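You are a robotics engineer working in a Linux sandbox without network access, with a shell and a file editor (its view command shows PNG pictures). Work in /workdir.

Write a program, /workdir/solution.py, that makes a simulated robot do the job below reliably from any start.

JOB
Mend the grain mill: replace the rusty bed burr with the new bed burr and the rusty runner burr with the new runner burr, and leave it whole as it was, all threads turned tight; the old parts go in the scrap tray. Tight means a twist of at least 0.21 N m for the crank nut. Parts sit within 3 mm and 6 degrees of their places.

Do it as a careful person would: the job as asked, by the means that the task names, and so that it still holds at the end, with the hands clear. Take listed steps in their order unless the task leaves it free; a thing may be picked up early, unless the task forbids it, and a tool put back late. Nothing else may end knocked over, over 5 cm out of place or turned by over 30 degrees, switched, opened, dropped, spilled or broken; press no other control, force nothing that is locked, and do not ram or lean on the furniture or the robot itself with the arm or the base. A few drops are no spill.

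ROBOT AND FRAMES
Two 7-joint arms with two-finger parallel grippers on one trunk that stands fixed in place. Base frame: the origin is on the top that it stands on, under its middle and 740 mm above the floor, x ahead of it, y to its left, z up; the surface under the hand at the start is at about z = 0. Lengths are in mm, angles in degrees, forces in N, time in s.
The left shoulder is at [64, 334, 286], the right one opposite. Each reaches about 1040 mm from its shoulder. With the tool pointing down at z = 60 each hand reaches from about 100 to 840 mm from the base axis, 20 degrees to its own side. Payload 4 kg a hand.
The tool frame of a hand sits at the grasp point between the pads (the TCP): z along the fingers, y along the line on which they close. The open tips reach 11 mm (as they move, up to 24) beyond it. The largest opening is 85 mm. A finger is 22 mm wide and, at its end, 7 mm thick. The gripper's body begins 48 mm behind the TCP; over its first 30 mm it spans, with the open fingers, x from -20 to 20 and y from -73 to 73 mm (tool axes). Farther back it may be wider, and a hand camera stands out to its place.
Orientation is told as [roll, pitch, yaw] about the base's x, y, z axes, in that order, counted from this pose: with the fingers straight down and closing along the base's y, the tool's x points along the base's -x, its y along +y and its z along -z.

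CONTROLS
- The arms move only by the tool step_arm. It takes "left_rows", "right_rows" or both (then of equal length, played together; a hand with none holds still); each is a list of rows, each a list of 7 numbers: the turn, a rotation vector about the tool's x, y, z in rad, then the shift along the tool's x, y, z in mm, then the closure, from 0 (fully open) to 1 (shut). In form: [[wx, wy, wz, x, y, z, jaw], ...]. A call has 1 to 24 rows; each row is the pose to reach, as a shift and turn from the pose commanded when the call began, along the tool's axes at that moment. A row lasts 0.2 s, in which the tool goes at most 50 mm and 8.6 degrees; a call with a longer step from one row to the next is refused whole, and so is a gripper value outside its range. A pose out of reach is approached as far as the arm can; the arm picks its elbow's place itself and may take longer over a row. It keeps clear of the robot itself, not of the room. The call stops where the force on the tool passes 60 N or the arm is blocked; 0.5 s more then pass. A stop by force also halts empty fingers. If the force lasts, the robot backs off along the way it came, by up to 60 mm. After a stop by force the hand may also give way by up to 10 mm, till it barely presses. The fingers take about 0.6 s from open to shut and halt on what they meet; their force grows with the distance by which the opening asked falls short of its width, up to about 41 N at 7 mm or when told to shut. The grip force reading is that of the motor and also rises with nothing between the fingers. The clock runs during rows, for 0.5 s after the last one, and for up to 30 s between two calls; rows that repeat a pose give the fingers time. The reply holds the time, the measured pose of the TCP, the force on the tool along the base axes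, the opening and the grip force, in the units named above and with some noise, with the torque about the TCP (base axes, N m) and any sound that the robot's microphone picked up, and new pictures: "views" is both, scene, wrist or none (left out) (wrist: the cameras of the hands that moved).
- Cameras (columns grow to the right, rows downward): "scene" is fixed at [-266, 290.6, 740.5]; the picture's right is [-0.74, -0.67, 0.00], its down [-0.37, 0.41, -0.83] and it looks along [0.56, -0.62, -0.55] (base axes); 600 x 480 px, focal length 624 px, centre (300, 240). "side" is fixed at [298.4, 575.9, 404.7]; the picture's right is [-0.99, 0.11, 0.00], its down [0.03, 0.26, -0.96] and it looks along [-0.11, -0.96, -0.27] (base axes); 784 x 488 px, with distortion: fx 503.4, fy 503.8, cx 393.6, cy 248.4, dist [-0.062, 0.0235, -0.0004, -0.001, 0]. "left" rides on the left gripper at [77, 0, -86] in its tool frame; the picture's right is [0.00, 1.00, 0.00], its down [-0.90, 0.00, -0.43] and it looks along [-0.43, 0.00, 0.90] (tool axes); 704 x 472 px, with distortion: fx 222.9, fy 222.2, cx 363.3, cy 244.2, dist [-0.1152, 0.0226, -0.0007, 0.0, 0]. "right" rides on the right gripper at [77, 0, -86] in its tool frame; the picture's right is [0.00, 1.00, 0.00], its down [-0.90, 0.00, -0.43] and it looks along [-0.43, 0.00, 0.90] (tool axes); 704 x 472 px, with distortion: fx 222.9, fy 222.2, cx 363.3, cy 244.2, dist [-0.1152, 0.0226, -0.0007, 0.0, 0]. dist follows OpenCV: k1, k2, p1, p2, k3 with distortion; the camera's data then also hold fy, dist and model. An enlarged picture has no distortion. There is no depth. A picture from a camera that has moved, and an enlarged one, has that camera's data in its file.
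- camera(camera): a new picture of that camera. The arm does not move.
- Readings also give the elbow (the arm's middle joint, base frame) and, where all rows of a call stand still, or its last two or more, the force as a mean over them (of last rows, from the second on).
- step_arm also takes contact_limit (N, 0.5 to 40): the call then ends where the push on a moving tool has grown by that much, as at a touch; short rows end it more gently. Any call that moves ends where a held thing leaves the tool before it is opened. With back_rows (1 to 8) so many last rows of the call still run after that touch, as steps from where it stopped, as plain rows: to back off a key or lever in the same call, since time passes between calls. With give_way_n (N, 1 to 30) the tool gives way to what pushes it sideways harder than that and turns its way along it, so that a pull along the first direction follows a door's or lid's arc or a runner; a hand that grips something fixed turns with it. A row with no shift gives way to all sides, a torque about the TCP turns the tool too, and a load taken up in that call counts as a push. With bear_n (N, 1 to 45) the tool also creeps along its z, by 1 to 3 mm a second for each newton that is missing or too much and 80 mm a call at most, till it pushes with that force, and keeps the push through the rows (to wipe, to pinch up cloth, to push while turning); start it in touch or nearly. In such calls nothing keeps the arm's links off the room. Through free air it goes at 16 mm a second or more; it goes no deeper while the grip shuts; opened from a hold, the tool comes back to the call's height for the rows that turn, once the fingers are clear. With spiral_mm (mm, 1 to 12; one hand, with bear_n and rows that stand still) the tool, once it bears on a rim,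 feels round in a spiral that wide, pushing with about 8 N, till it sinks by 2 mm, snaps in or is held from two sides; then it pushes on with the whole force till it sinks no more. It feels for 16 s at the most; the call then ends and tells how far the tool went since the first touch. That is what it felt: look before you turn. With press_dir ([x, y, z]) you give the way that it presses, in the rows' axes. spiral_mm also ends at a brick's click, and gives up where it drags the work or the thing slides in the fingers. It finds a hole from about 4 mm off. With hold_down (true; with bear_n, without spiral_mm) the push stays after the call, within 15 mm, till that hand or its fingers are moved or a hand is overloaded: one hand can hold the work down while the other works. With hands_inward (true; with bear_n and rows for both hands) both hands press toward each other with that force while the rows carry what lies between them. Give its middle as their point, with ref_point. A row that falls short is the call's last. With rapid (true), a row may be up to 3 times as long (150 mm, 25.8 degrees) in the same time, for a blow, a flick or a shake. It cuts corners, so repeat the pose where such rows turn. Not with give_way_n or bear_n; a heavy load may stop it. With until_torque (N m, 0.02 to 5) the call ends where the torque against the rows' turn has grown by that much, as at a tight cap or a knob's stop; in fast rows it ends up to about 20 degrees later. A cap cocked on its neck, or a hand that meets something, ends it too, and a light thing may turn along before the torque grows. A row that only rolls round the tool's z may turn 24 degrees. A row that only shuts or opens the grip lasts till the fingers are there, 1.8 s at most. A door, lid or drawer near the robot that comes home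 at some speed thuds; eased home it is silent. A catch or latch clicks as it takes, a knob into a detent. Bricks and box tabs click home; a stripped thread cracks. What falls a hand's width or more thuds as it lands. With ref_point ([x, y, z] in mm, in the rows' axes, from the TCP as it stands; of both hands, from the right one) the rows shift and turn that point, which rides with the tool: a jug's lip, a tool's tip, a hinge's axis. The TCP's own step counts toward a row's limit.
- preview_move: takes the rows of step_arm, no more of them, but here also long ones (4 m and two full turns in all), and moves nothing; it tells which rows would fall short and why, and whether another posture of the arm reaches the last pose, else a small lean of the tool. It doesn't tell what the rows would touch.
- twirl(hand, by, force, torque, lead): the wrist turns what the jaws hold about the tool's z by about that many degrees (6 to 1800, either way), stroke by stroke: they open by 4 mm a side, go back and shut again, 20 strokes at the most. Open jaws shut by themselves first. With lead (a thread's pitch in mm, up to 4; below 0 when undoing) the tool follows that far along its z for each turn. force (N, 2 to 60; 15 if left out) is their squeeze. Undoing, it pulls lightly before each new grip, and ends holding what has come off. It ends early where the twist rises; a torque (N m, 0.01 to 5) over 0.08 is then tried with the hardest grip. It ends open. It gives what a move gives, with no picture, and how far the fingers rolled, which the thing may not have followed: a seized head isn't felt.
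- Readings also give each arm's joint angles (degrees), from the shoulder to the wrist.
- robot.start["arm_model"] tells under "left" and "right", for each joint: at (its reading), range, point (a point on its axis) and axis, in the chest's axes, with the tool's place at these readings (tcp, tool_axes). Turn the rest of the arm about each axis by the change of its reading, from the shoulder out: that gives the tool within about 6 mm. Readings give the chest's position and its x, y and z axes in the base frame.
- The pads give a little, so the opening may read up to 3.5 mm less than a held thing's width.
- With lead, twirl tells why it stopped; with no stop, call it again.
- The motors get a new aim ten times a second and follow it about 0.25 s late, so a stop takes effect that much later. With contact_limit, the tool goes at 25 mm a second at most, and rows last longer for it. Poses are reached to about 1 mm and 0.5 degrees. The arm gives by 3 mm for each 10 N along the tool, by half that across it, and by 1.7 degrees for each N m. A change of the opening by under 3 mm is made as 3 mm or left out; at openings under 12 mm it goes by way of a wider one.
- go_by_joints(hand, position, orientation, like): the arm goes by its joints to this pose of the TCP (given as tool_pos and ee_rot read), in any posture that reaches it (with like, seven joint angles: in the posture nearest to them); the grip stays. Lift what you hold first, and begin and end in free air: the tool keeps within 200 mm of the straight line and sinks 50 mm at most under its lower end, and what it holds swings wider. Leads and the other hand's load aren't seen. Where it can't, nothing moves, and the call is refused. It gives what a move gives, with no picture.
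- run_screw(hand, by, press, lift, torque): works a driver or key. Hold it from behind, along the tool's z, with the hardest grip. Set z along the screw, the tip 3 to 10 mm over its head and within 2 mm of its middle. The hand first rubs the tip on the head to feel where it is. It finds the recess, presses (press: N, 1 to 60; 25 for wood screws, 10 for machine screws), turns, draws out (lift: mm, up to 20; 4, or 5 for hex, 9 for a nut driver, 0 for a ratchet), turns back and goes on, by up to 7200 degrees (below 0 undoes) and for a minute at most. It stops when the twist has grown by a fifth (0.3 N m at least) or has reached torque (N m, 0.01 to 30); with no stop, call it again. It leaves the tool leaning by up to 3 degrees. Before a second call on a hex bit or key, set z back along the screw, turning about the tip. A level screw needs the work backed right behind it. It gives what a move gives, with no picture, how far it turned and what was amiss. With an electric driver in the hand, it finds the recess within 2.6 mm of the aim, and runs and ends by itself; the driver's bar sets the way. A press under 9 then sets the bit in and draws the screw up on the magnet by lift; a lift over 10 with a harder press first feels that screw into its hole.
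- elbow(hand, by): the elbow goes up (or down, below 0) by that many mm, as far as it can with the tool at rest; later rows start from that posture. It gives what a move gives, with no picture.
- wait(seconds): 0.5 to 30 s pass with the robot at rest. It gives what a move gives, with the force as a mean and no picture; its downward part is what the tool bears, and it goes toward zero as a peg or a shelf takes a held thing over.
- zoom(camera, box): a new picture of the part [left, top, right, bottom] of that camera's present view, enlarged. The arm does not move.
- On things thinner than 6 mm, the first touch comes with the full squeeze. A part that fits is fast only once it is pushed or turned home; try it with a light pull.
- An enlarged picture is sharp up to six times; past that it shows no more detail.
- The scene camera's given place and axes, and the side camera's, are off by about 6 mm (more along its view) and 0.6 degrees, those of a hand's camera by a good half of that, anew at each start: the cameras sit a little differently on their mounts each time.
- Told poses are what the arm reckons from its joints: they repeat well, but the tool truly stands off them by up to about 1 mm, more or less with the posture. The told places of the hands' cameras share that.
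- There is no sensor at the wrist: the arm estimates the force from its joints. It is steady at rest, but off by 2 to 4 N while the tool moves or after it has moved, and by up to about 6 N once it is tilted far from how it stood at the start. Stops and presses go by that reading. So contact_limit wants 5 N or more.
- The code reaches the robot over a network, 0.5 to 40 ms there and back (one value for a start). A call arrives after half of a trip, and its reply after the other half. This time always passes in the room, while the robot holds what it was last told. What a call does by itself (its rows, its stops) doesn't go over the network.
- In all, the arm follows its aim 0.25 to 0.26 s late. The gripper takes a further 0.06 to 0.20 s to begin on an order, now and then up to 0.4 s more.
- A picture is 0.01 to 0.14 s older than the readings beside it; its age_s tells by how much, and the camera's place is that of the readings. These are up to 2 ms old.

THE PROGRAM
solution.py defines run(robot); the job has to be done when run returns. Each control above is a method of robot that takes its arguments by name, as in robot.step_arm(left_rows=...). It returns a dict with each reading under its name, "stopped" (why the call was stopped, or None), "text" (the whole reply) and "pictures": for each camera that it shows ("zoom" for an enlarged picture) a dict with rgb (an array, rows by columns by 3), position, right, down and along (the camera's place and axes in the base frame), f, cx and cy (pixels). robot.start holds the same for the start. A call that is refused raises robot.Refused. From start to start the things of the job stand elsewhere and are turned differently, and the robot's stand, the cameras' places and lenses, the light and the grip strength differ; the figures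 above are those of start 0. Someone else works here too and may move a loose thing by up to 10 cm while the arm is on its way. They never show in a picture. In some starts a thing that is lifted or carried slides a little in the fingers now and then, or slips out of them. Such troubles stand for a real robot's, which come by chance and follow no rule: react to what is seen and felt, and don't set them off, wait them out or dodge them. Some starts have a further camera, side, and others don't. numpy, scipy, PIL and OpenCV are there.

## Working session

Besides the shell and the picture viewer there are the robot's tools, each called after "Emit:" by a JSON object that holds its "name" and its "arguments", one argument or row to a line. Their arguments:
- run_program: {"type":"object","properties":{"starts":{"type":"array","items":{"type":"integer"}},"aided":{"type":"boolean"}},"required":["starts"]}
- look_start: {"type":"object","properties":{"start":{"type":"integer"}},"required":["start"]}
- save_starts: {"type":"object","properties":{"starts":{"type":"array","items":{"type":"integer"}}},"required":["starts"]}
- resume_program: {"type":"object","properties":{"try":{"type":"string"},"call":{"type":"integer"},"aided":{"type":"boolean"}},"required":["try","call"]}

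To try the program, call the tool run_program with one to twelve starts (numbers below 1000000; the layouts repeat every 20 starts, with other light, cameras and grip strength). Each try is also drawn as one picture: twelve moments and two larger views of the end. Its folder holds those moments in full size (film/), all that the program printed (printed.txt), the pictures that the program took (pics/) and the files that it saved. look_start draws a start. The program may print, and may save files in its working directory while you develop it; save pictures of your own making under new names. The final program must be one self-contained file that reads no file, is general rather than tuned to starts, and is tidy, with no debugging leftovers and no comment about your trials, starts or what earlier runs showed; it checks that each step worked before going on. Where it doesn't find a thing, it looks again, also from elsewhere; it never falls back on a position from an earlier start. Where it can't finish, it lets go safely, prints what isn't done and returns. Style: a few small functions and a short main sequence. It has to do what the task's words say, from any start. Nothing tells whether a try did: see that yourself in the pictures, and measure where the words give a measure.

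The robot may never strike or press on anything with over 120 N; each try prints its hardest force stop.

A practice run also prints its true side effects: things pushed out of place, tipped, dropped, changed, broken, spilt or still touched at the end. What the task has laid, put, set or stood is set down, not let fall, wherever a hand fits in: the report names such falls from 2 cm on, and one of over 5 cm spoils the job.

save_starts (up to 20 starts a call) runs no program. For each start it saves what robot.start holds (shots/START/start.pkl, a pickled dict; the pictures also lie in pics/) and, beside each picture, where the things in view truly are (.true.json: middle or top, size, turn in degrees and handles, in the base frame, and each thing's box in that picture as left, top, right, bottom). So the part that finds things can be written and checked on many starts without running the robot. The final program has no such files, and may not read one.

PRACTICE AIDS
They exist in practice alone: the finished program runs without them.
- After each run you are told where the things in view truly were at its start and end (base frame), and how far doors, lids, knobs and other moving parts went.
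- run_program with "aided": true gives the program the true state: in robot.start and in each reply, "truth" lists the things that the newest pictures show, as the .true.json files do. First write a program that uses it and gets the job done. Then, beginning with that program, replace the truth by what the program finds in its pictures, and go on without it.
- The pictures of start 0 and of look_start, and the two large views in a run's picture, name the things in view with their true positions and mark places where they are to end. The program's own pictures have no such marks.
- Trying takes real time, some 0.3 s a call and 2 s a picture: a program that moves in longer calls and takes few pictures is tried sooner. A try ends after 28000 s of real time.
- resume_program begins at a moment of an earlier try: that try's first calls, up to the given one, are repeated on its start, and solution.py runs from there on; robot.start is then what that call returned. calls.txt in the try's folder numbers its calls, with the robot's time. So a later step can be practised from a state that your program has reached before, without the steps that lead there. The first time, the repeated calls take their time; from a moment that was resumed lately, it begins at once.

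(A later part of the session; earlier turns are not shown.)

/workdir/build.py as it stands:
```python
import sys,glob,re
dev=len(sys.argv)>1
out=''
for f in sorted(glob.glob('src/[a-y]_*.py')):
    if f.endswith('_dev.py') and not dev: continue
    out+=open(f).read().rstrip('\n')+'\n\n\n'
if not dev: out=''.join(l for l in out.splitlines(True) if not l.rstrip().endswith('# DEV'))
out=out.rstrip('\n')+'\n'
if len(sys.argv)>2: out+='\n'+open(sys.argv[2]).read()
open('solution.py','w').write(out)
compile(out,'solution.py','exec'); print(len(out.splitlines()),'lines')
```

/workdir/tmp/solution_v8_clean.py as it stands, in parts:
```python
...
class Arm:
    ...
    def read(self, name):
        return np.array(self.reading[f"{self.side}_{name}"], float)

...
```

```bash
cd /workdir && ls runs | tail -3 && cp -r src tmp/src_v9 && python3 build.py && cp solution.py tmp/solution_v9_clean.py && awk 'length>120{print FILENAME": "FNR}' solution.py; grep -n "DEV\|LOG\|truth\|open(" solution.py; python3 - <<'EOF'
import ast,re,builtins
s=open('solution.py').read(); t=ast.parse(s)
names=[]
for n in ast.walk(t):
    if isinstance(n,(ast.FunctionDef,ast.ClassDef)): names.append(n.name)
for n in t.body:
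    if isinstance(n,ast.Assign):
        names+= [x.id for tg in n.targets for x in ast.walk(tg) if isinstance(x,ast.Name)]
    if isinstance(n,(ast.Import,ast.ImportFrom)): names+=[a.asname or a.name for a in n.names]
print('unused',[n for n in names if len(re.findall(r'\b'+n+r'\b',s))<2])
stored={x.id for x in ast.walk(t) if isinstance(x,ast.Name) and isinstance(x.ctx,ast.Store)}|{a.arg for a in ast.walk(t) if isinstance(a,ast.arg)}|set(names)|set(dir(builtins))|{h.name for h in ast.walk(t) if isinstance(h,ast.ExceptHandler)}
print('undefined',{x.id for x in ast.walk(t) if isinstance(x,ast.Name) and x.id not in stored})
for f in ast.walk(t):
    if isinstance(f,ast.FunctionDef):
        st={x.id for x in ast.walk(f) if isinstance(x,ast.Name) and isinstance(x.ctx,ast.Store)}|{a.arg for a in f.args.args}
        ld={x.id for x in ast.walk(f) if isinstance(x,ast.Name) and isinstance(x.ctx,ast.Load)}
        u=st-ld-{'_','self'}
        if u: print(f.name,u)
EOF
diff tmp/solution_v8_clean.py solution.py | head -220
```

```text
020_start249
020_start251
020_start252
1757 lines
unused ['run']
undefined set()
19a20
> BASE_Z = 12.0      # top of the slab under that box
80,83c81,87
< def likeness(tools, tool):
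<     """1 for the same pose, and little once it is 50 mm or 25 degrees away."""
<     cosine = (np.einsum("...ij,ij->...", tools[..., :3, :3], tool[:3, :3]) - 1) / 2
<     return np.exp(-((tools - tool)[..., :3, 3] ** 2).sum(-1) / 35 ** 2 - 20 * (1 - cosine))
---
> def unlike(poses, others):
>     """For each pose, 0 if it is one of the others, and nearly 1 once it is 50 mm or 25 degrees away from all."""
>     result = np.ones(poses.shape[:-2])
>     for other in others:
>         cosine = (np.einsum("...ij,ij->...", poses[..., :3, :3], other[:3, :3]) - 1) / 2
>         result *= 1 - np.exp(-((poses - other)[..., :3, 3] ** 2).sum(-1) / 35 ** 2 - 20 * (1 - cosine))
>     return result
384a389
>     offsets: tuple = (0,)   # of the fingers' middle from its axis
389,391c394,396
<         for tilt in choice.get("tilts", self.tilts):
<             tool = tool_pose([0, 0, 0], 0, tilt)
<             on_axis = apply(tool, np.array([-np.clip(tilt / 9, -7, 7), 0, tip - max(abs(tilt) - self.slant, 0) / 9]))
---
>         for tilt, offset in product(choice.get("tilts", self.tilts), self.offsets):
>             tool, depth = tool_pose([0, 0, 0], 0, tilt), max(abs(tilt) - self.slant, 0) / 9
>             on_axis = apply(tool, np.array([offset - np.clip(tilt / 9, -7, 7), 0, tip - depth]))
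411a417
>     pushed: list = field(default_factory=list)      # tool poses from which it has been pushed
458,459c464,465
< def both_ways(width, tip_z, height):
<     return [Handle(width, tip_z), Handle(width, tip_z, pose(height * UP, pitch=180))]
---
> def both_ways(width, tip_z, height, **more):
>     return [Handle(width, tip_z, foot, **more) for foot in (np.eye(4), pose(height * UP, pitch=180))]
495,496c501,503
<     return Part("crank nut", "brass", 174, both_ways(29, 3.5, 15), (0,), 0, [(0, 0, 14.5, 15)],
<                 [(0, 14.7, 4, 15), (0, 10, 0, 4)], outline)
---
>     handles = both_ways(29, 3.5, 15) + both_ways(29, 2.5, 15, tilts=(-18, 0, 18), offsets=(-5, 5))
>     walls = [(0, 14.7, 4, 15), (0, 10, 0, 4)]
>     return Part("crank nut", "brass", 174, handles, (0,), 0, [(0, 0, 14.5, 15)], walls, outline)
517c524
< MILL_SOLIDS = [(0, 0, 80, 80, 0, 18), (0, 0, 64, 64, 0, PLATE_Z), (0, 0, 0, 0, 33, 92), (0, 0, 0, 0, 13, 104),
---
> MILL_SOLIDS = [(0, 0, 75, 80, 0, BASE_Z + 3), (0, 0, 60, 64, 0, PLATE_Z), (0, 0, 0, 0, 33, 92), (0, 0, 0, 0, 13, 104),
522,523c529,531
< TRUNK_SOLIDS = [(60, 330, 0, 0, 50, 999), (60, -330, 0, 0, 50, 999), (0, 0, 0, 0, 48, 110), (-20, 0, 90, 35, 0, 130),
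<                 (-60, 0, 65, 0, 22, 200), (-80, 0, 65, 0, 22, 300), (-100, 0, 65, 0, 22, 999)]
---
> POSTS = [(60, 330, 0, 0, 50, 999), (60, -330, 0, 0, 50, 999), (0, 0, 0, 0, 48, 110)]    # on which the robot stands
> TRUNK_SOLIDS = [*POSTS, (-20, 0, 90, 35, 0, 130), (-60, 0, 65, 0, 22, 200), (-80, 0, 65, 0, 22, 300),
>                 (-100, 0, 65, 0, 22, 999)]
547a556,563
> def pared(obstacles, points):
>     """The obstacles, made slimmer where they overlap points at which something else has been seen."""
>     obstacles = np.array(obstacles)
>     depths = -beside(points, obstacles) * (points[:, 2:] < obstacles[:, 5] - 4)
>     obstacles[:, 4] -= np.clip(depths.max(0), 0, 10)
>     return list(obstacles)
> 
> 
679c695
<         return np.prod([np.ones(tools.shape[:-2]), *(1 - likeness(tools, tool) for tool in self.refused)], 0)
---
>         return unlike(tools, self.refused)
768c784,785
<         return found + [solid for part in known for solid in bounds(part)]
---
>         found += [solid for part in known for solid in bounds(part)]
>         return pared(found, but.hull(but.pose)) if but and but.underside(but.pose) < 3 else found
777c794,795
<         fine, reach = fine[reach > 3], reach[reach > 3]
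---
>         pinches_tray = clearance(tools[fine], hand_balls(width - 8), placed(self.tray, TRAY_SOLIDS)) < 0
>         fine, reach = (values[(reach > 3) & ~pinches_tray] for values in (fine, reach))
871c889
< def hover(bench, arm, point, unlike=()):
---
> def hover(bench, arm, point, views=()):
881c899
<     earlier = [(view.position - point) / np.linalg.norm(view.position - point) for view in unlike]
---
>     earlier = [(view.position - point) / np.linalg.norm(view.position - point) for view in views]
946c964,965
<     plates = [fit(views[0], box(*size, PLATE_Z, count=20), bench.mill, 2, 12) for size in ((120, 128), (128, 120))]
---
>     ways = (bench.mill, bench.mill @ pose([0, 0, 0], 90))
>     plates = [fit(views[0], box(120, 128, PLATE_Z, count=20), way, 2, 12) for way in ways]
1087c1106
<     drop = min(np.array([0, 18, PLATE_Z, part.seat_z]) - part.underside(where), key=abs)
---
>     drop = min(np.array([0, BASE_Z, PLATE_Z, part.seat_z]) - part.underside(where), key=abs)
1097c1116
<     return beside(apply(where, part.middle), bench.fixtures()).min() > 0
---
>     return beside(apply(where, part.middle), bench.others + placed(np.eye(4), POSTS)).min() > 0
1417c1436,1441
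<             yield (margin[at] > 1) * (30 + gain + min(margin[at], 10) + 20 * (back > 0)), first[at], last[at]
---
>             yield (margin[at] > 1) * (30 + gain + min(margin[at], 10) + 30 * (back > 0)), first[at], last[at]
> 
> 
> def press_down(arm, force, rows=None, **options):
>     down = (-UP @ arm.tool[:3, :3]).tolist()
>     arm.step(rows or arm.rows([arm.tool] * 5), bear_n=force, press_dir=down, **options)
1421c1445
<     """Push a part that no grip suits to where there is more room, if the arm can; it is missing after that."""
---
>     """Push a part that no grip suits to where there is more room, in a way not yet tried; it is missing after that."""
1423c1447
<     at = best_in_reach(bench, arm, worth, firsts, lasts)
---
>     at = best_in_reach(bench, arm, worth * unlike(firsts, part.pushed), firsts, lasts)
1426a1451
>     part.pushed.append(first)
1429,1430c1454
<     arm.move(first, stride=5, contact_limit=8)
<     if arm.tool[2, 3] < first[2, 3] + np.ptp(part.hull(part.pose)[:, 2]) / 2 + 5:
---
>     if not arm.move(first, stride=5, contact_limit=8):
1432c1456,1457
<     arm.refused.append(first)
---
>     elif arm.tool[2, 3] < first[2, 3] + np.ptp(part.hull(part.pose)[:, 2]) / 2 + 5:
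>         press_down(arm, 8, arm.rows([shifted(arm.tool, share * shift) for share in np.linspace(-0.2, 1, 24).clip(0)]))
1461,1465d1485
< def press_down(arm, force, rows=None, **options):
<     down = (-UP @ arm.tool[:3, :3]).tolist()
<     arm.step(rows or arm.rows([arm.tool] * 5), bear_n=force, press_dir=down, **options)
< 
< 
1606a1627
>             bench.bare &= ~around(part.pose, 20)    # no place to put it back
```

Emit:
{"name": "run_program", "arguments": {
  "starts": [253,254,255,256,257,258,259,260,261,262,263,264],
  "aided": false
}}

```text
start 253: the program ran to its end; ended at 690 s after 349 calls; force stops 0; side effects: none; picture: runs/021_start253/film.png
truly, at the start (base frame, mm): new bed burr middle [106.0, 87.0, 6.0], turned -92.0 degrees; new runner burr middle [274.0, 69.0, 34.0], turned -26.0 degrees; mill hopper middle [190.0, -80.0, 120.0], turned -90.0 degrees; mill crank middle [190.0, -121.0, 182.0], turned -90.0 degrees; crank nut middle [190.0, -80.0, 181.0], turned -90.0 degrees; rusty runner burr middle [190.0, -80.0, 138.0], turned -90.0 degrees; scrap tray top [230.0, -370.0, 4.0], turned -90.0 degrees; mill leaflet middle [505.0, 44.0, 133.0], turned -88.0 degrees; votive candle middle [320.0, 200.0, 20.0], turned 101.0 degrees
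truly, at the end (base frame, mm): new bed burr middle [190.0, -80.0, 98.0], turned 90.0 degrees; new runner burr middle [190.0, -79.0, 138.0], turned -90.0 degrees; mill hopper middle [190.0, -79.0, 120.0], turned -90.0 degrees; mill crank middle [190.0, -120.0, 182.0], turned -90.0 degrees; crank nut middle [190.0, -80.0, 181.0], turned -148.0 degrees; rusty bed burr middle [231.0, -329.0, 10.0], turned -151.0 degrees; rusty runner burr middle [231.0, -400.0, 38.0], turned -123.0 degrees; scrap tray top [230.0, -370.0, 4.0], turned -90.0 degrees; mill leaflet middle [505.0, 44.0, 133.0], turned -88.0 degrees; scrap tray middle [230.0, -370.0, 11.0], turned -90.0 degrees; votive candle middle [320.0, 200.0, 20.0], turned 101.0 degrees
the mill is mended

start 254: the program ran to its end; ended at 619 s after 336 calls; force stops 0; side effects: none; picture: runs/021_start254/film.png
truly, at the start (base frame, mm): new bed burr middle [249.0, 198.0, 6.0], turned -146.0 degrees; new runner burr middle [369.0, 132.0, 34.0], turned 169.0 degrees; mill hopper middle [240.0, -30.0, 120.0], turned -90.0 degrees; mill crank middle [240.0, -71.0, 182.0], turned -90.0 degrees; crank nut middle [240.0, -30.0, 181.0], turned -90.0 degrees; rusty runner burr middle [240.0, -30.0, 138.0], turned -90.0 degrees; scrap tray top [280.0, -320.0, 4.0], turned -90.0 degrees; mill leaflet middle [500.0, -146.0, 133.0], turned -78.0 degrees; votive candle middle [370.0, 250.0, 20.0], turned 101.0 degrees; scrap tray middle [280.0, -320.0, 11.0], turned -90.0 degrees
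truly, at the end (base frame, mm): new bed burr middle [240.0, -30.0, 98.0], turned -89.0 degrees; new runner burr middle [240.0, -30.0, 138.0], turned 92.0 degrees; mill hopper middle [239.0, -30.0, 120.0], turned -91.0 degrees; mill crank middle [241.0, -71.0, 182.0], turned -89.0 degrees; crank nut middle [240.0, -30.0, 181.0], turned -149.0 degrees; rusty bed burr middle [281.0, -279.0, 10.0], turned -150.0 degrees; rusty runner burr middle [282.0, -350.0, 38.0], turned -150.0 degrees; scrap tray top [280.0, -320.0, 4.0], turned -90.0 degrees; mill leaflet middle [500.0, -146.0, 133.0], turned -78.0 degrees; scrap tray middle [280.0, -320.0, 11.0], turned -90.0 degrees; votive candle middle [370.0, 250.0, 20.0], turned 101.0 degrees
the mill is mended

start 255: the program ran to its end; ended at 652 s after 335 calls; force stops 0; side effects: none; picture: runs/021_start255/film.png
truly, at the start (base frame, mm): new bed burr middle [238.0, 116.0, 6.0], turned 53.0 degrees; new runner burr middle [157.0, 26.0, 34.0], turned -99.0 degrees; mill hopper middle [240.0, -130.0, 120.0], turned -90.0 degrees; mill crank middle [240.0, -171.0, 182.0], turned -90.0 degrees; crank nut middle [240.0, -130.0, 181.0], turned -90.0 degrees; rusty runner burr middle [240.0, -130.0, 138.0], turned -90.0 degrees; scrap tray top [280.0, -420.0, 4.0], turned -90.0 degrees; mill leaflet middle [481.0, -212.0, 133.0], turned -86.0 degrees; scrap tray middle [280.0, -420.0, 11.0], turned -90.0 degrees
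truly, at the end (base frame, mm): new bed burr middle [240.0, -130.0, 98.0], turned -90.0 degrees; new runner burr middle [240.0, -130.0, 138.0], turned -91.0 degrees; mill hopper middle [240.0, -129.0, 120.0], turned -90.0 degrees; mill crank middle [238.0, -170.0, 182.0], turned -92.0 degrees; crank nut middle [240.0, -130.0, 181.0], turned -142.0 degrees; rusty bed burr middle [282.0, -379.0, 10.0], turned -150.0 degrees; rusty runner burr middle [283.0, -452.0, 38.0], turned -89.0 degrees; scrap tray top [280.0, -420.0, 4.0], turned -90.0 degrees; mill leaflet middle [481.0, -212.0, 133.0], turned -86.0 degrees; scrap tray middle [280.0, -420.0, 11.0], turned -90.0 degrees; votive candle middle [370.0, 150.0, 20.0], turned 101.0 degrees
the mill is mended

start 256: the program ran to its end; ended at 1191 s after 608 calls; force stops 0; side effects: none; picture: runs/021_start256/film.png
truly, at the start (base frame, mm): new bed burr middle [180.0, 225.0, 6.0], turned 142.0 degrees; new runner burr middle [441.0, 264.0, 34.0], turned 67.0 degrees; mill hopper middle [340.0, 70.0, 120.0], turned -90.0 degrees; mill crank middle [340.0, 29.0, 182.0], turned -90.0 degrees; crank nut middle [340.0, 70.0, 181.0], turned -90.0 degrees; rusty runner burr middle [340.0, 70.0, 138.0], turned -90.0 degrees; scrap tray top [380.0, -220.0, 4.0], turned -90.0 degrees; mill leaflet middle [610.0, 46.0, 133.0], turned -89.0 degrees; votive candle middle [470.0, 350.0, 20.0], turned 101.0 degrees
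truly, at the end (base frame, mm): new bed burr middle [340.0, 70.0, 98.0], turned -90.0 degrees; new runner burr middle [340.0, 70.0, 138.0], turned 0.0 degrees; mill hopper middle [340.0, 70.0, 120.0], turned -90.0 degrees; mill crank middle [340.0, 30.0, 182.0], turned -90.0 degrees; crank nut middle [340.0, 70.0, 181.0], turned 8.0 degrees; rusty bed burr middle [381.0, -180.0, 10.0], turned -179.0 degrees; rusty runner burr middle [365.0, -251.0, 38.0], turned -59.0 degrees; scrap tray top [380.0, -220.0, 4.0], turned -90.0 degrees; mill leaflet middle [610.0, 46.0, 133.0], turned -89.0 degrees; scrap tray middle [380.0, -220.0, 11.0], turned -90.0 degrees; votive candle middle [470.0, 350.0, 20.0], turned 101.0 degrees
the new bed burr slipped in the fingers
the crank nut slipped in the fingers
the crank nut slipped in the fingers
the crank nut slipped in the fingers
the mill is mended

start 257: the program ran to its end; ended at 669 s after 371 calls; force stops 0; side effects: none; picture: runs/021_start257/film.png
truly, at the start (base frame, mm): new bed burr middle [207.0, 81.0, 6.0], turned -47.0 degrees; new runner burr middle [103.0, -22.0, 34.0], turned 38.0 degrees; mill hopper middle [240.0, -130.0, 120.0], turned -90.0 degrees; mill crank middle [240.0, -171.0, 182.0], turned -90.0 degrees; crank nut middle [240.0, -130.0, 181.0], turned -90.0 degrees; rusty runner burr middle [240.0, -130.0, 138.0], turned -90.0 degrees; scrap tray top [280.0, -420.0, 4.0], turned -90.0 degrees; scrap tray middle [280.0, -420.0, 11.0], turned -90.0 degrees; mill leaflet middle [525.0, -231.0, 133.0], turned -94.0 degrees
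truly, at the end (base frame, mm): new bed burr middle [240.0, -130.0, 98.0], turned 0.0 degrees; new runner burr middle [240.0, -130.0, 138.0], turned 94.0 degrees; mill hopper middle [240.0, -130.0, 120.0], turned -90.0 degrees; mill crank middle [242.0, -170.0, 182.0], turned -88.0 degrees; crank nut middle [240.0, -130.0, 181.0], turned -153.0 degrees; rusty bed burr middle [281.0, -381.0, 10.0], turned -152.0 degrees; rusty runner burr middle [281.0, -450.0, 38.0], turned -148.0 degrees; scrap tray top [280.0, -420.0, 4.0], turned -90.0 degrees; mill leaflet middle [525.0, -231.0, 133.0], turned -94.0 degrees; scrap tray middle [280.0, -420.0, 11.0], turned -90.0 degrees; votive candle middle [370.0, 150.0, 20.0], turned 101.0 degrees
the new runner burr is not where it was
the mill is mended

start 258: the program ran to its end; ended at 616 s after 340 calls; force stops 0; side effects: none; picture: runs/021_start258/film.png
truly, at the start (base frame, mm): new bed burr middle [174.0, 11.0, 6.0], turned -42.0 degrees; new runner burr middle [388.0, 31.0, 34.0], turned 158.0 degrees; mill hopper middle [290.0, -130.0, 120.0], turned -90.0 degrees; mill crank middle [290.0, -171.0, 182.0], turned -90.0 degrees; crank nut middle [290.0, -130.0, 181.0], turned -90.0 degrees; rusty runner burr middle [290.0, -130.0, 138.0], turned -90.0 degrees; scrap tray top [330.0, -420.0, 4.0], turned -90.0 degrees; mill leaflet middle [577.0, -53.0, 133.0], turned -88.0 degrees; scrap tray middle [330.0, -420.0, 11.0], turned -90.0 degrees
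truly, at the end (base frame, mm): new bed burr middle [290.0, -130.0, 98.0], turned 89.0 degrees; new runner burr middle [290.0, -130.0, 138.0], turned 179.0 degrees; mill hopper middle [289.0, -130.0, 120.0], turned -93.0 degrees; mill crank middle [289.0, -170.0, 182.0], turned -91.0 degrees; crank nut middle [290.0, -130.0, 181.0], turned -123.0 degrees; rusty bed burr middle [329.0, -365.0, 10.0], turned -150.0 degrees; rusty runner burr middle [333.0, -451.0, 38.0], turned -150.0 degrees; scrap tray top [330.0, -420.0, 4.0], turned -90.0 degrees; mill leaflet middle [577.0, -53.0, 133.0], turned -88.0 degrees; scrap tray middle [330.0, -420.0, 11.0], turned -90.0 degrees; votive candle middle [420.0, 150.0, 20.0], turned 101.0 degrees
the mill is mended

start 259: the program ran to its end; ended at 606 s after 340 calls; force stops 0; side effects: none; picture: runs/021_start259/film.png
truly, at the start (base frame, mm): new bed burr middle [282.0, 278.0, 6.0], turned -164.0 degrees; new runner burr middle [215.0, 111.0, 34.0], turned 46.0 degrees; mill hopper middle [340.0, -30.0, 120.0], turned -90.0 degrees; mill crank middle [340.0, -71.0, 182.0], turned -90.0 degrees; crank nut middle [340.0, -30.0, 181.0], turned -90.0 degrees; rusty runner burr middle [340.0, -30.0, 138.0], turned -90.0 degrees; scrap tray top [380.0, -320.0, 4.0], turned -90.0 degrees; scrap tray middle [380.0, -320.0, 11.0], turned -90.0 degrees
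truly, at the end (base frame, mm): new bed burr middle [340.0, -30.0, 98.0], turned -91.0 degrees; new runner burr middle [340.0, -30.0, 138.0], turned 0.0 degrees; mill hopper middle [341.0, -30.0, 120.0], turned -90.0 degrees; mill crank middle [339.0, -71.0, 182.0], turned -91.0 degrees; crank nut middle [340.0, -30.0, 181.0], turned -137.0 degrees; rusty bed burr middle [382.0, -283.0, 10.0], turned -92.0 degrees; rusty runner burr middle [384.0, -352.0, 38.0], turned -61.0 degrees; scrap tray top [380.0, -320.0, 4.0], turned -90.0 degrees; mill leaflet middle [605.0, -64.0, 133.0], turned -98.0 degrees; scrap tray middle [380.0, -320.0, 11.0], turned -90.0 degrees; votive candle middle [470.0, 250.0, 20.0], turned 101.0 degrees
the mill is mended

start 260: the program ran to its end; ended at 561 s after 306 calls; force stops 0; side effects: none; picture: runs/021_start260/film.png
truly, at the start (base frame, mm): new bed burr middle [305.0, -182.0, 6.0], turned -132.0 degrees; new runner burr middle [311.0, -84.0, 34.0], turned -96.0 degrees; mill hopper middle [190.0, -180.0, 120.0], turned -90.0 degrees; mill crank middle [190.0, -221.0, 182.0], turned -90.0 degrees; crank nut middle [190.0, -180.0, 181.0], turned -90.0 degrees; rusty runner burr middle [190.0, -180.0, 138.0], turned -90.0 degrees; scrap tray top [230.0, -470.0, 4.0], turned -90.0 degrees; mill leaflet middle [475.0, -85.0, 133.0], turned -85.0 degrees; votive candle middle [320.0, 100.0, 20.0], turned 101.0 degrees
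truly, at the end (base frame, mm): new bed burr middle [190.0, -180.0, 98.0], turned -89.0 degrees; new runner burr middle [190.0, -180.0, 138.0], turned -179.0 degrees; mill hopper middle [190.0, -180.0, 120.0], turned -90.0 degrees; mill crank middle [190.0, -220.0, 182.0], turned -90.0 degrees; crank nut middle [190.0, -180.0, 181.0], turned -70.0 degrees; rusty bed burr middle [233.0, -414.0, 10.0], turned -60.0 degrees; rusty runner burr middle [232.0, -502.0, 38.0], turned -61.0 degrees; scrap tray top [230.0, -470.0, 4.0], turned -90.0 degrees; mill leaflet middle [475.0, -85.0, 133.0], turned -85.0 degrees; scrap tray middle [230.0, -470.0, 11.0], turned -90.0 degrees; votive candle middle [320.0, 100.0, 20.0], turned 101.0 degrees
the mill is mended

start 261: the program ran to its end; ended at 593 s after 339 calls; force stops 0; side effects: none; picture: runs/021_start261/film.png
truly, at the start (base frame, mm): new bed burr middle [157.0, 74.0, 6.0], turned 161.0 degrees; new runner burr middle [339.0, 32.0, 34.0], turned 152.0 degrees; mill hopper middle [290.0, -130.0, 120.0], turned -90.0 degrees; mill crank middle [290.0, -171.0, 182.0], turned -90.0 degrees; crank nut middle [290.0, -130.0, 181.0], turned -90.0 degrees; rusty runner burr middle [290.0, -130.0, 138.0], turned -90.0 degrees; scrap tray top [330.0, -420.0, 4.0], turned -90.0 degrees; mill leaflet middle [593.0, -85.0, 133.0], turned -95.0 degrees; scrap tray middle [330.0, -420.0, 11.0], turned -90.0 degrees; votive candle middle [420.0, 150.0, 20.0], turned 101.0 degrees
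truly, at the end (base frame, mm): new bed burr middle [290.0, -130.0, 98.0], turned -91.0 degrees; new runner burr middle [290.0, -130.0, 138.0], turned 179.0 degrees; mill hopper middle [290.0, -130.0, 120.0], turned -92.0 degrees; mill crank middle [289.0, -170.0, 182.0], turned -91.0 degrees; crank nut middle [290.0, -130.0, 181.0], turned -129.0 degrees; rusty bed burr middle [332.0, -380.0, 10.0], turned -151.0 degrees; rusty runner burr middle [332.0, -453.0, 38.0], turned -151.0 degrees; scrap tray top [330.0, -420.0, 4.0], turned -90.0 degrees; mill leaflet middle [593.0, -85.0, 133.0], turned -95.0 degrees; scrap tray middle [330.0, -420.0, 11.0], turned -90.0 degrees; votive candle middle [420.0, 150.0, 20.0], turned 101.0 degrees
the mill is mended

start 262: the program ran to its end; ended at 627 s after 333 calls; force stops 0; side effects: none; picture: runs/021_start262/film.png
truly, at the start (base frame, mm): new bed burr middle [104.0, -111.0, 6.0], turned -122.0 degrees; new runner burr middle [355.0, -53.0, 34.0], turned -69.0 degrees; mill hopper middle [240.0, -180.0, 120.0], turned -90.0 degrees; mill crank middle [240.0, -221.0, 182.0], turned -90.0 degrees; crank nut middle [240.0, -180.0, 181.0], turned -90.0 degrees; rusty runner burr middle [240.0, -180.0, 138.0], turned -90.0 degrees; scrap tray top [280.0, -470.0, 4.0], turned -90.0 degrees; scrap tray middle [280.0, -470.0, 11.0], turned -90.0 degrees; mill leaflet middle [542.0, -248.0, 133.0], turned -90.0 degrees
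truly, at the end (base frame, mm): new bed burr middle [240.0, -180.0, 98.0], turned -90.0 degrees; new runner burr middle [240.0, -179.0, 138.0], turned -89.0 degrees; mill hopper middle [240.0, -179.0, 120.0], turned -89.0 degrees; mill crank middle [241.0, -220.0, 182.0], turned -90.0 degrees; crank nut middle [240.0, -180.0, 181.0], turned -115.0 degrees; rusty bed burr middle [281.0, -414.0, 10.0], turned -149.0 degrees; rusty runner burr middle [281.0, -501.0, 38.0], turned -120.0 degrees; scrap tray top [280.0, -470.0, 4.0], turned -90.0 degrees; mill leaflet middle [542.0, -248.0, 133.0], turned -90.0 degrees; scrap tray middle [280.0, -470.0, 11.0], turned -90.0 degrees; votive candle middle [370.0, 100.0, 20.0], turned 101.0 degrees
the mill is mended

start 263: the program ran to its end; ended at 603 s after 346 calls; force stops 0; side effects: none; picture: runs/021_start263/film.png
truly, at the start (base frame, mm): new bed burr middle [152.0, 208.0, 6.0], turned -58.0 degrees; new runner burr middle [320.0, 261.0, 34.0], turned 21.0 degrees; mill hopper middle [340.0, 70.0, 120.0], turned -90.0 degrees; mill crank middle [340.0, 29.0, 182.0], turned -90.0 degrees; crank nut middle [340.0, 70.0, 181.0], turned -90.0 degrees; rusty runner burr middle [340.0, 70.0, 138.0], turned -90.0 degrees; scrap tray top [380.0, -220.0, 4.0], turned -90.0 degrees; mill leaflet middle [579.0, -13.0, 133.0], turned -86.0 degrees; votive candle middle [470.0, 350.0, 20.0], turned 101.0 degrees; scrap tray middle [380.0, -220.0, 11.0], turned -90.0 degrees
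truly, at the end (base frame, mm): new bed burr middle [340.0, 70.0, 98.0], turned 1.0 degrees; new runner burr middle [340.0, 70.0, 138.0], turned -92.0 degrees; mill hopper middle [339.0, 69.0, 120.0], turned -90.0 degrees; mill crank middle [339.0, 30.0, 182.0], turned -92.0 degrees; crank nut middle [340.0, 70.0, 181.0], turned -55.0 degrees; rusty bed burr middle [381.0, -179.0, 10.0], turned -179.0 degrees; rusty runner burr middle [365.0, -252.0, 38.0], turned -61.0 degrees; scrap tray top [380.0, -220.0, 4.0], turned -90.0 degrees; mill leaflet middle [579.0, -13.0, 133.0], turned -86.0 degrees; scrap tray middle [380.0, -220.0, 11.0], turned -90.0 degrees; votive candle middle [470.0, 350.0, 20.0], turned 101.0 degrees
the mill is mended

start 264: the program ran to its end; ended at 585 s after 309 calls; force stops 0; side effects: none; picture: runs/021_start264/film.png
truly, at the start (base frame, mm): new bed burr middle [9.0, -130.0, 6.0], turned 57.0 degrees; new runner burr middle [237.0, 37.0, 34.0], turned 92.0 degrees; mill hopper middle [190.0, -130.0, 120.0], turned -90.0 degrees; mill crank middle [190.0, -171.0, 182.0], turned -90.0 degrees; crank nut middle [190.0, -130.0, 181.0], turned -90.0 degrees; rusty runner burr middle [190.0, -130.0, 138.0], turned -90.0 degrees; scrap tray top [230.0, -420.0, 4.0], turned -90.0 degrees; mill leaflet middle [469.0, -257.0, 133.0], turned -88.0 degrees; scrap tray middle [230.0, -420.0, 11.0], turned -90.0 degrees
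truly, at the end (base frame, mm): new bed burr middle [190.0, -130.0, 98.0], turned -180.0 degrees; new runner burr middle [190.0, -130.0, 138.0], turned 91.0 degrees; mill hopper middle [190.0, -129.0, 120.0], turned -90.0 degrees; mill crank middle [190.0, -170.0, 182.0], turned -90.0 degrees; crank nut middle [190.0, -130.0, 181.0], turned -51.0 degrees; rusty bed burr middle [232.0, -380.0, 10.0], turned -151.0 degrees; rusty runner burr middle [233.0, -452.0, 38.0], turned -90.0 degrees; scrap tray top [230.0, -420.0, 4.0], turned -90.0 degrees; mill leaflet middle [469.0, -257.0, 133.0], turned -88.0 degrees; scrap tray middle [230.0, -420.0, 11.0], turned -90.0 degrees; votive candle middle [320.0, 150.0, 20.0], turned 101.0 degrees
the mill is mended
```

```bash
cd /workdir && cmp solution.py tmp/solution_v9_clean.py && echo same; ls runs/021_start256; for d in runs/021_start*; do echo "$d: $(grep -c twirl $d/calls.txt) twirl | $(grep twirl $d/calls.txt | tail -1 | cut -c1-260)"; done; tail -4 runs/021_start256/calls.txt | cut -c1-300
```

```text
same
calls.txt
film
film.png
pics
printed.txt
solution.py
runs/021_start253: 1 twirl | 347 687.6 s twirl
runs/021_start254: 1 twirl | 334 616.3 s twirl
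runs/021_start255: 1 twirl | 333 649.7 s twirl
runs/021_start256: 1 twirl | 606 1188.8 s twirl
runs/021_start257: 1 twirl | 369 666.8 s twirl
runs/021_start258: 2 twirl | 338 613.5 s twirl
runs/021_start259: 1 twirl | 338 603.4 s twirl
runs/021_start260: 1 twirl | 304 559.0 s twirl
runs/021_start261: 1 twirl | 337 590.6 s twirl
runs/021_start262: 1 twirl | 331 624.0 s twirl
runs/021_start263: 1 twirl | 344 600.9 s twirl
runs/021_start264: 1 twirl | 307 582.8 s twirl
605 1175.8 s step_arm
606 1188.8 s twirl
607 1190.0 s step_arm
608 1191.1 s step_arm
```

View /workdir/runs/021_start256/film.png

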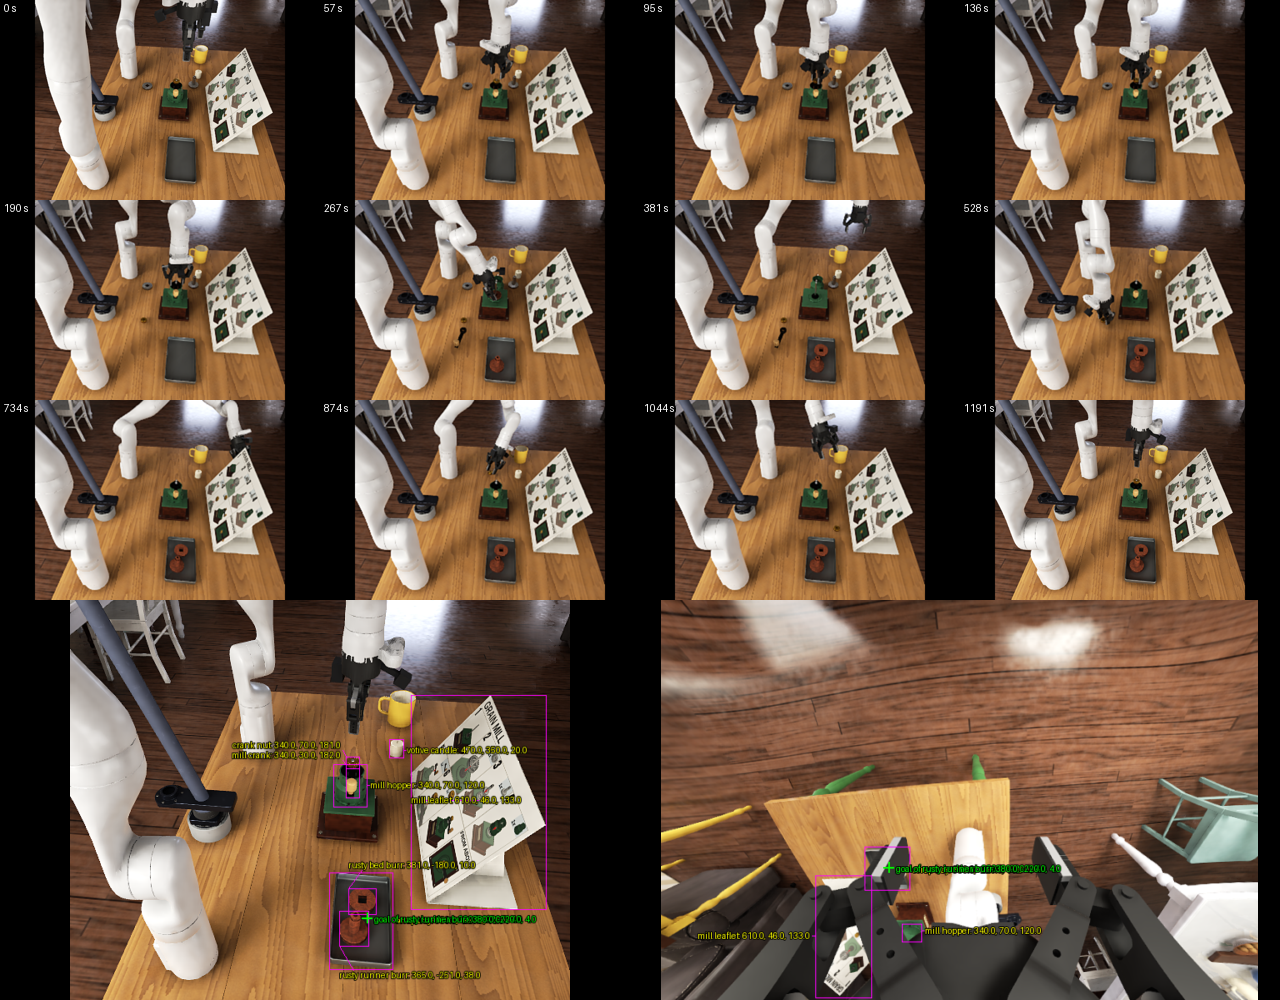

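```bash
cd /workdir && cmp solution.py runs/021_start256/solution.py && echo "solution.py is the one that ran"; python3 - <<'EOF'
from PIL import Image, ImageDraw
out=Image.new('RGB',(4*400,3*400))
for i,s in enumerate(range(253,265)):
    im=Image.open(f'runs/021_start{s}/film.png').convert('RGB').crop((170,600,570,1000))
    ImageDraw.Draw(im).text((4,4),str(s),fill=(255,255,255))
    out.paste(im,(400*(i%4),400*(i//4)))
out.save('tmp/ends_021.png')
EOF
grep -n -A9 "^def is_tight" solution.py; cat runs/021_start*/printed.txt | sort | uniq -c
```

```text
solution.py is the one that ran
1595:def is_tight(bench):
1596-    """Turn the held nut on till the fingers slide round it, then measure the twist that it bears."""
1597-    arm = bench.left
1598-    stroke(bench, 45)
1599-    arm.part, arm.opening = None, 45.0
1600-    arm.call("twirl", hand=arm.side, by=90, force=60, torque=0.27, lead=PITCH)
1601-    tight = "torque asked" in (arm.reading["stopped"] or "")
1602-    arm.rise(40)
1603-    return tight
1604-
      3 the crank nut slipped in the fingers
     12 the mill is mended
      1 the new bed burr slipped in the fingers
      1 the new runner burr is not where it was
```

View /workdir/tmp/ends_021.png

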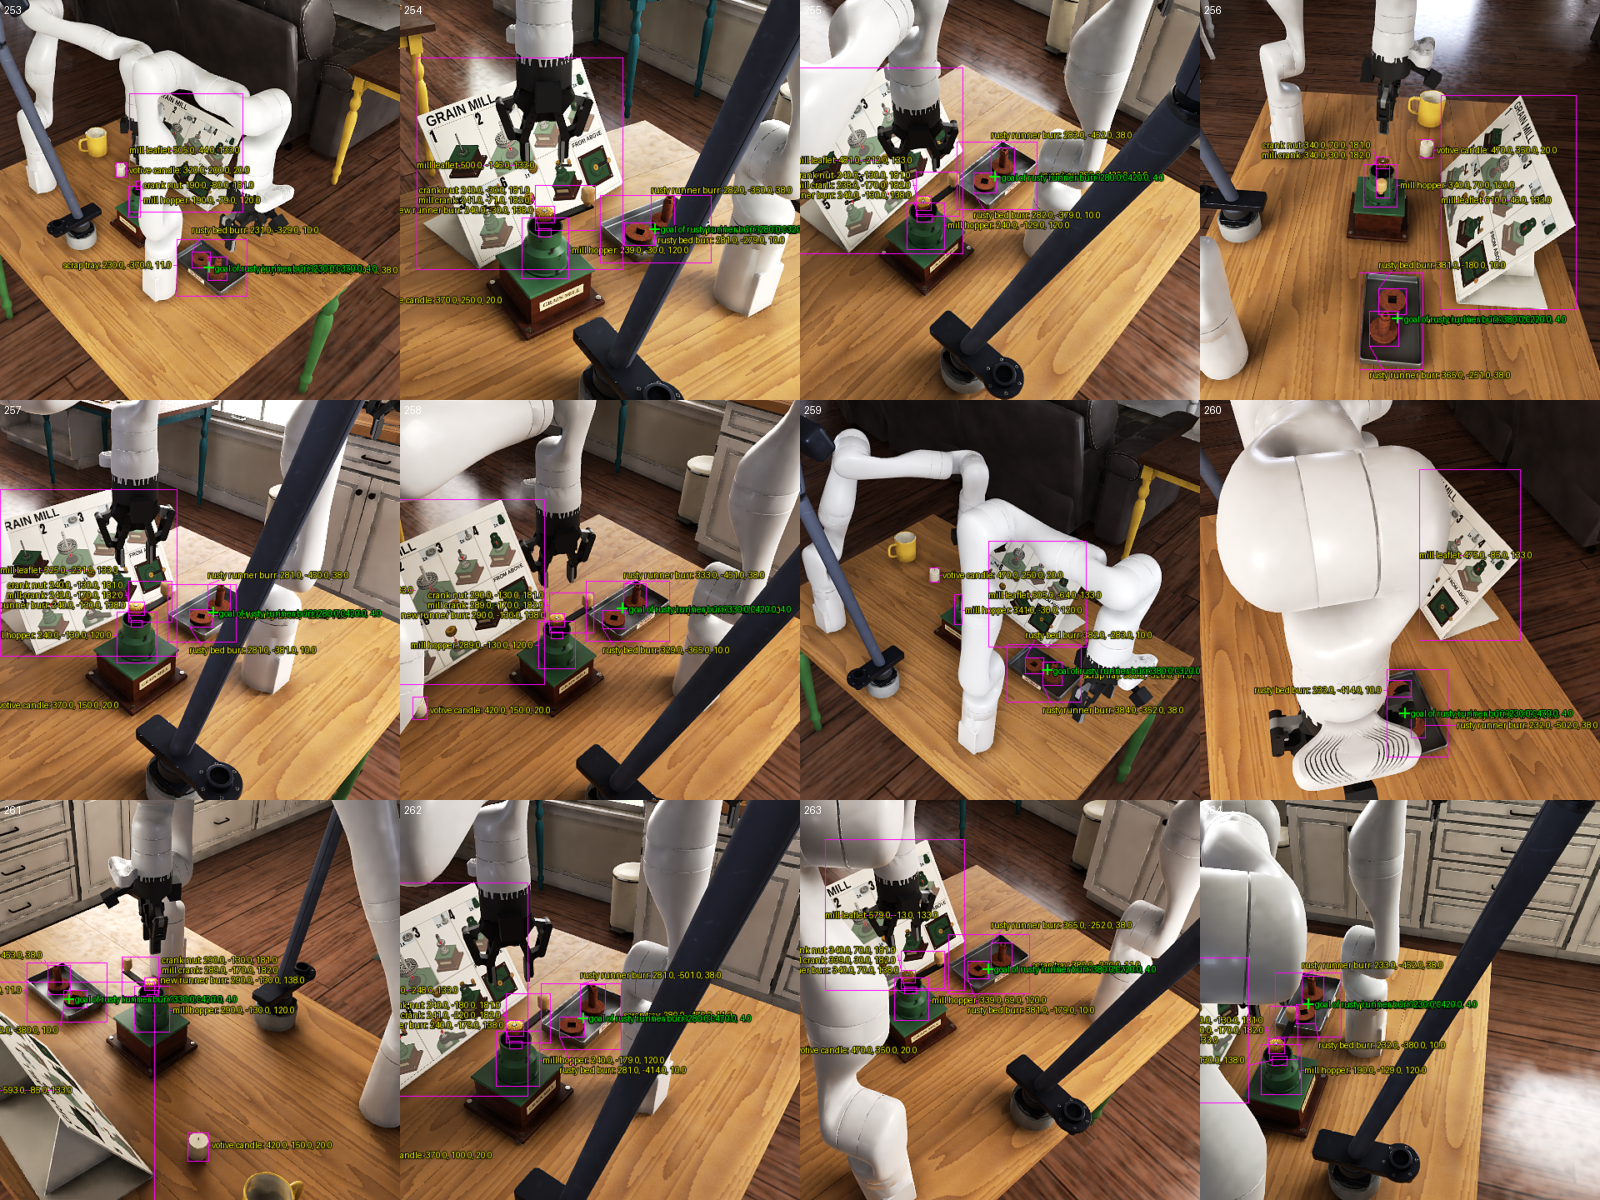

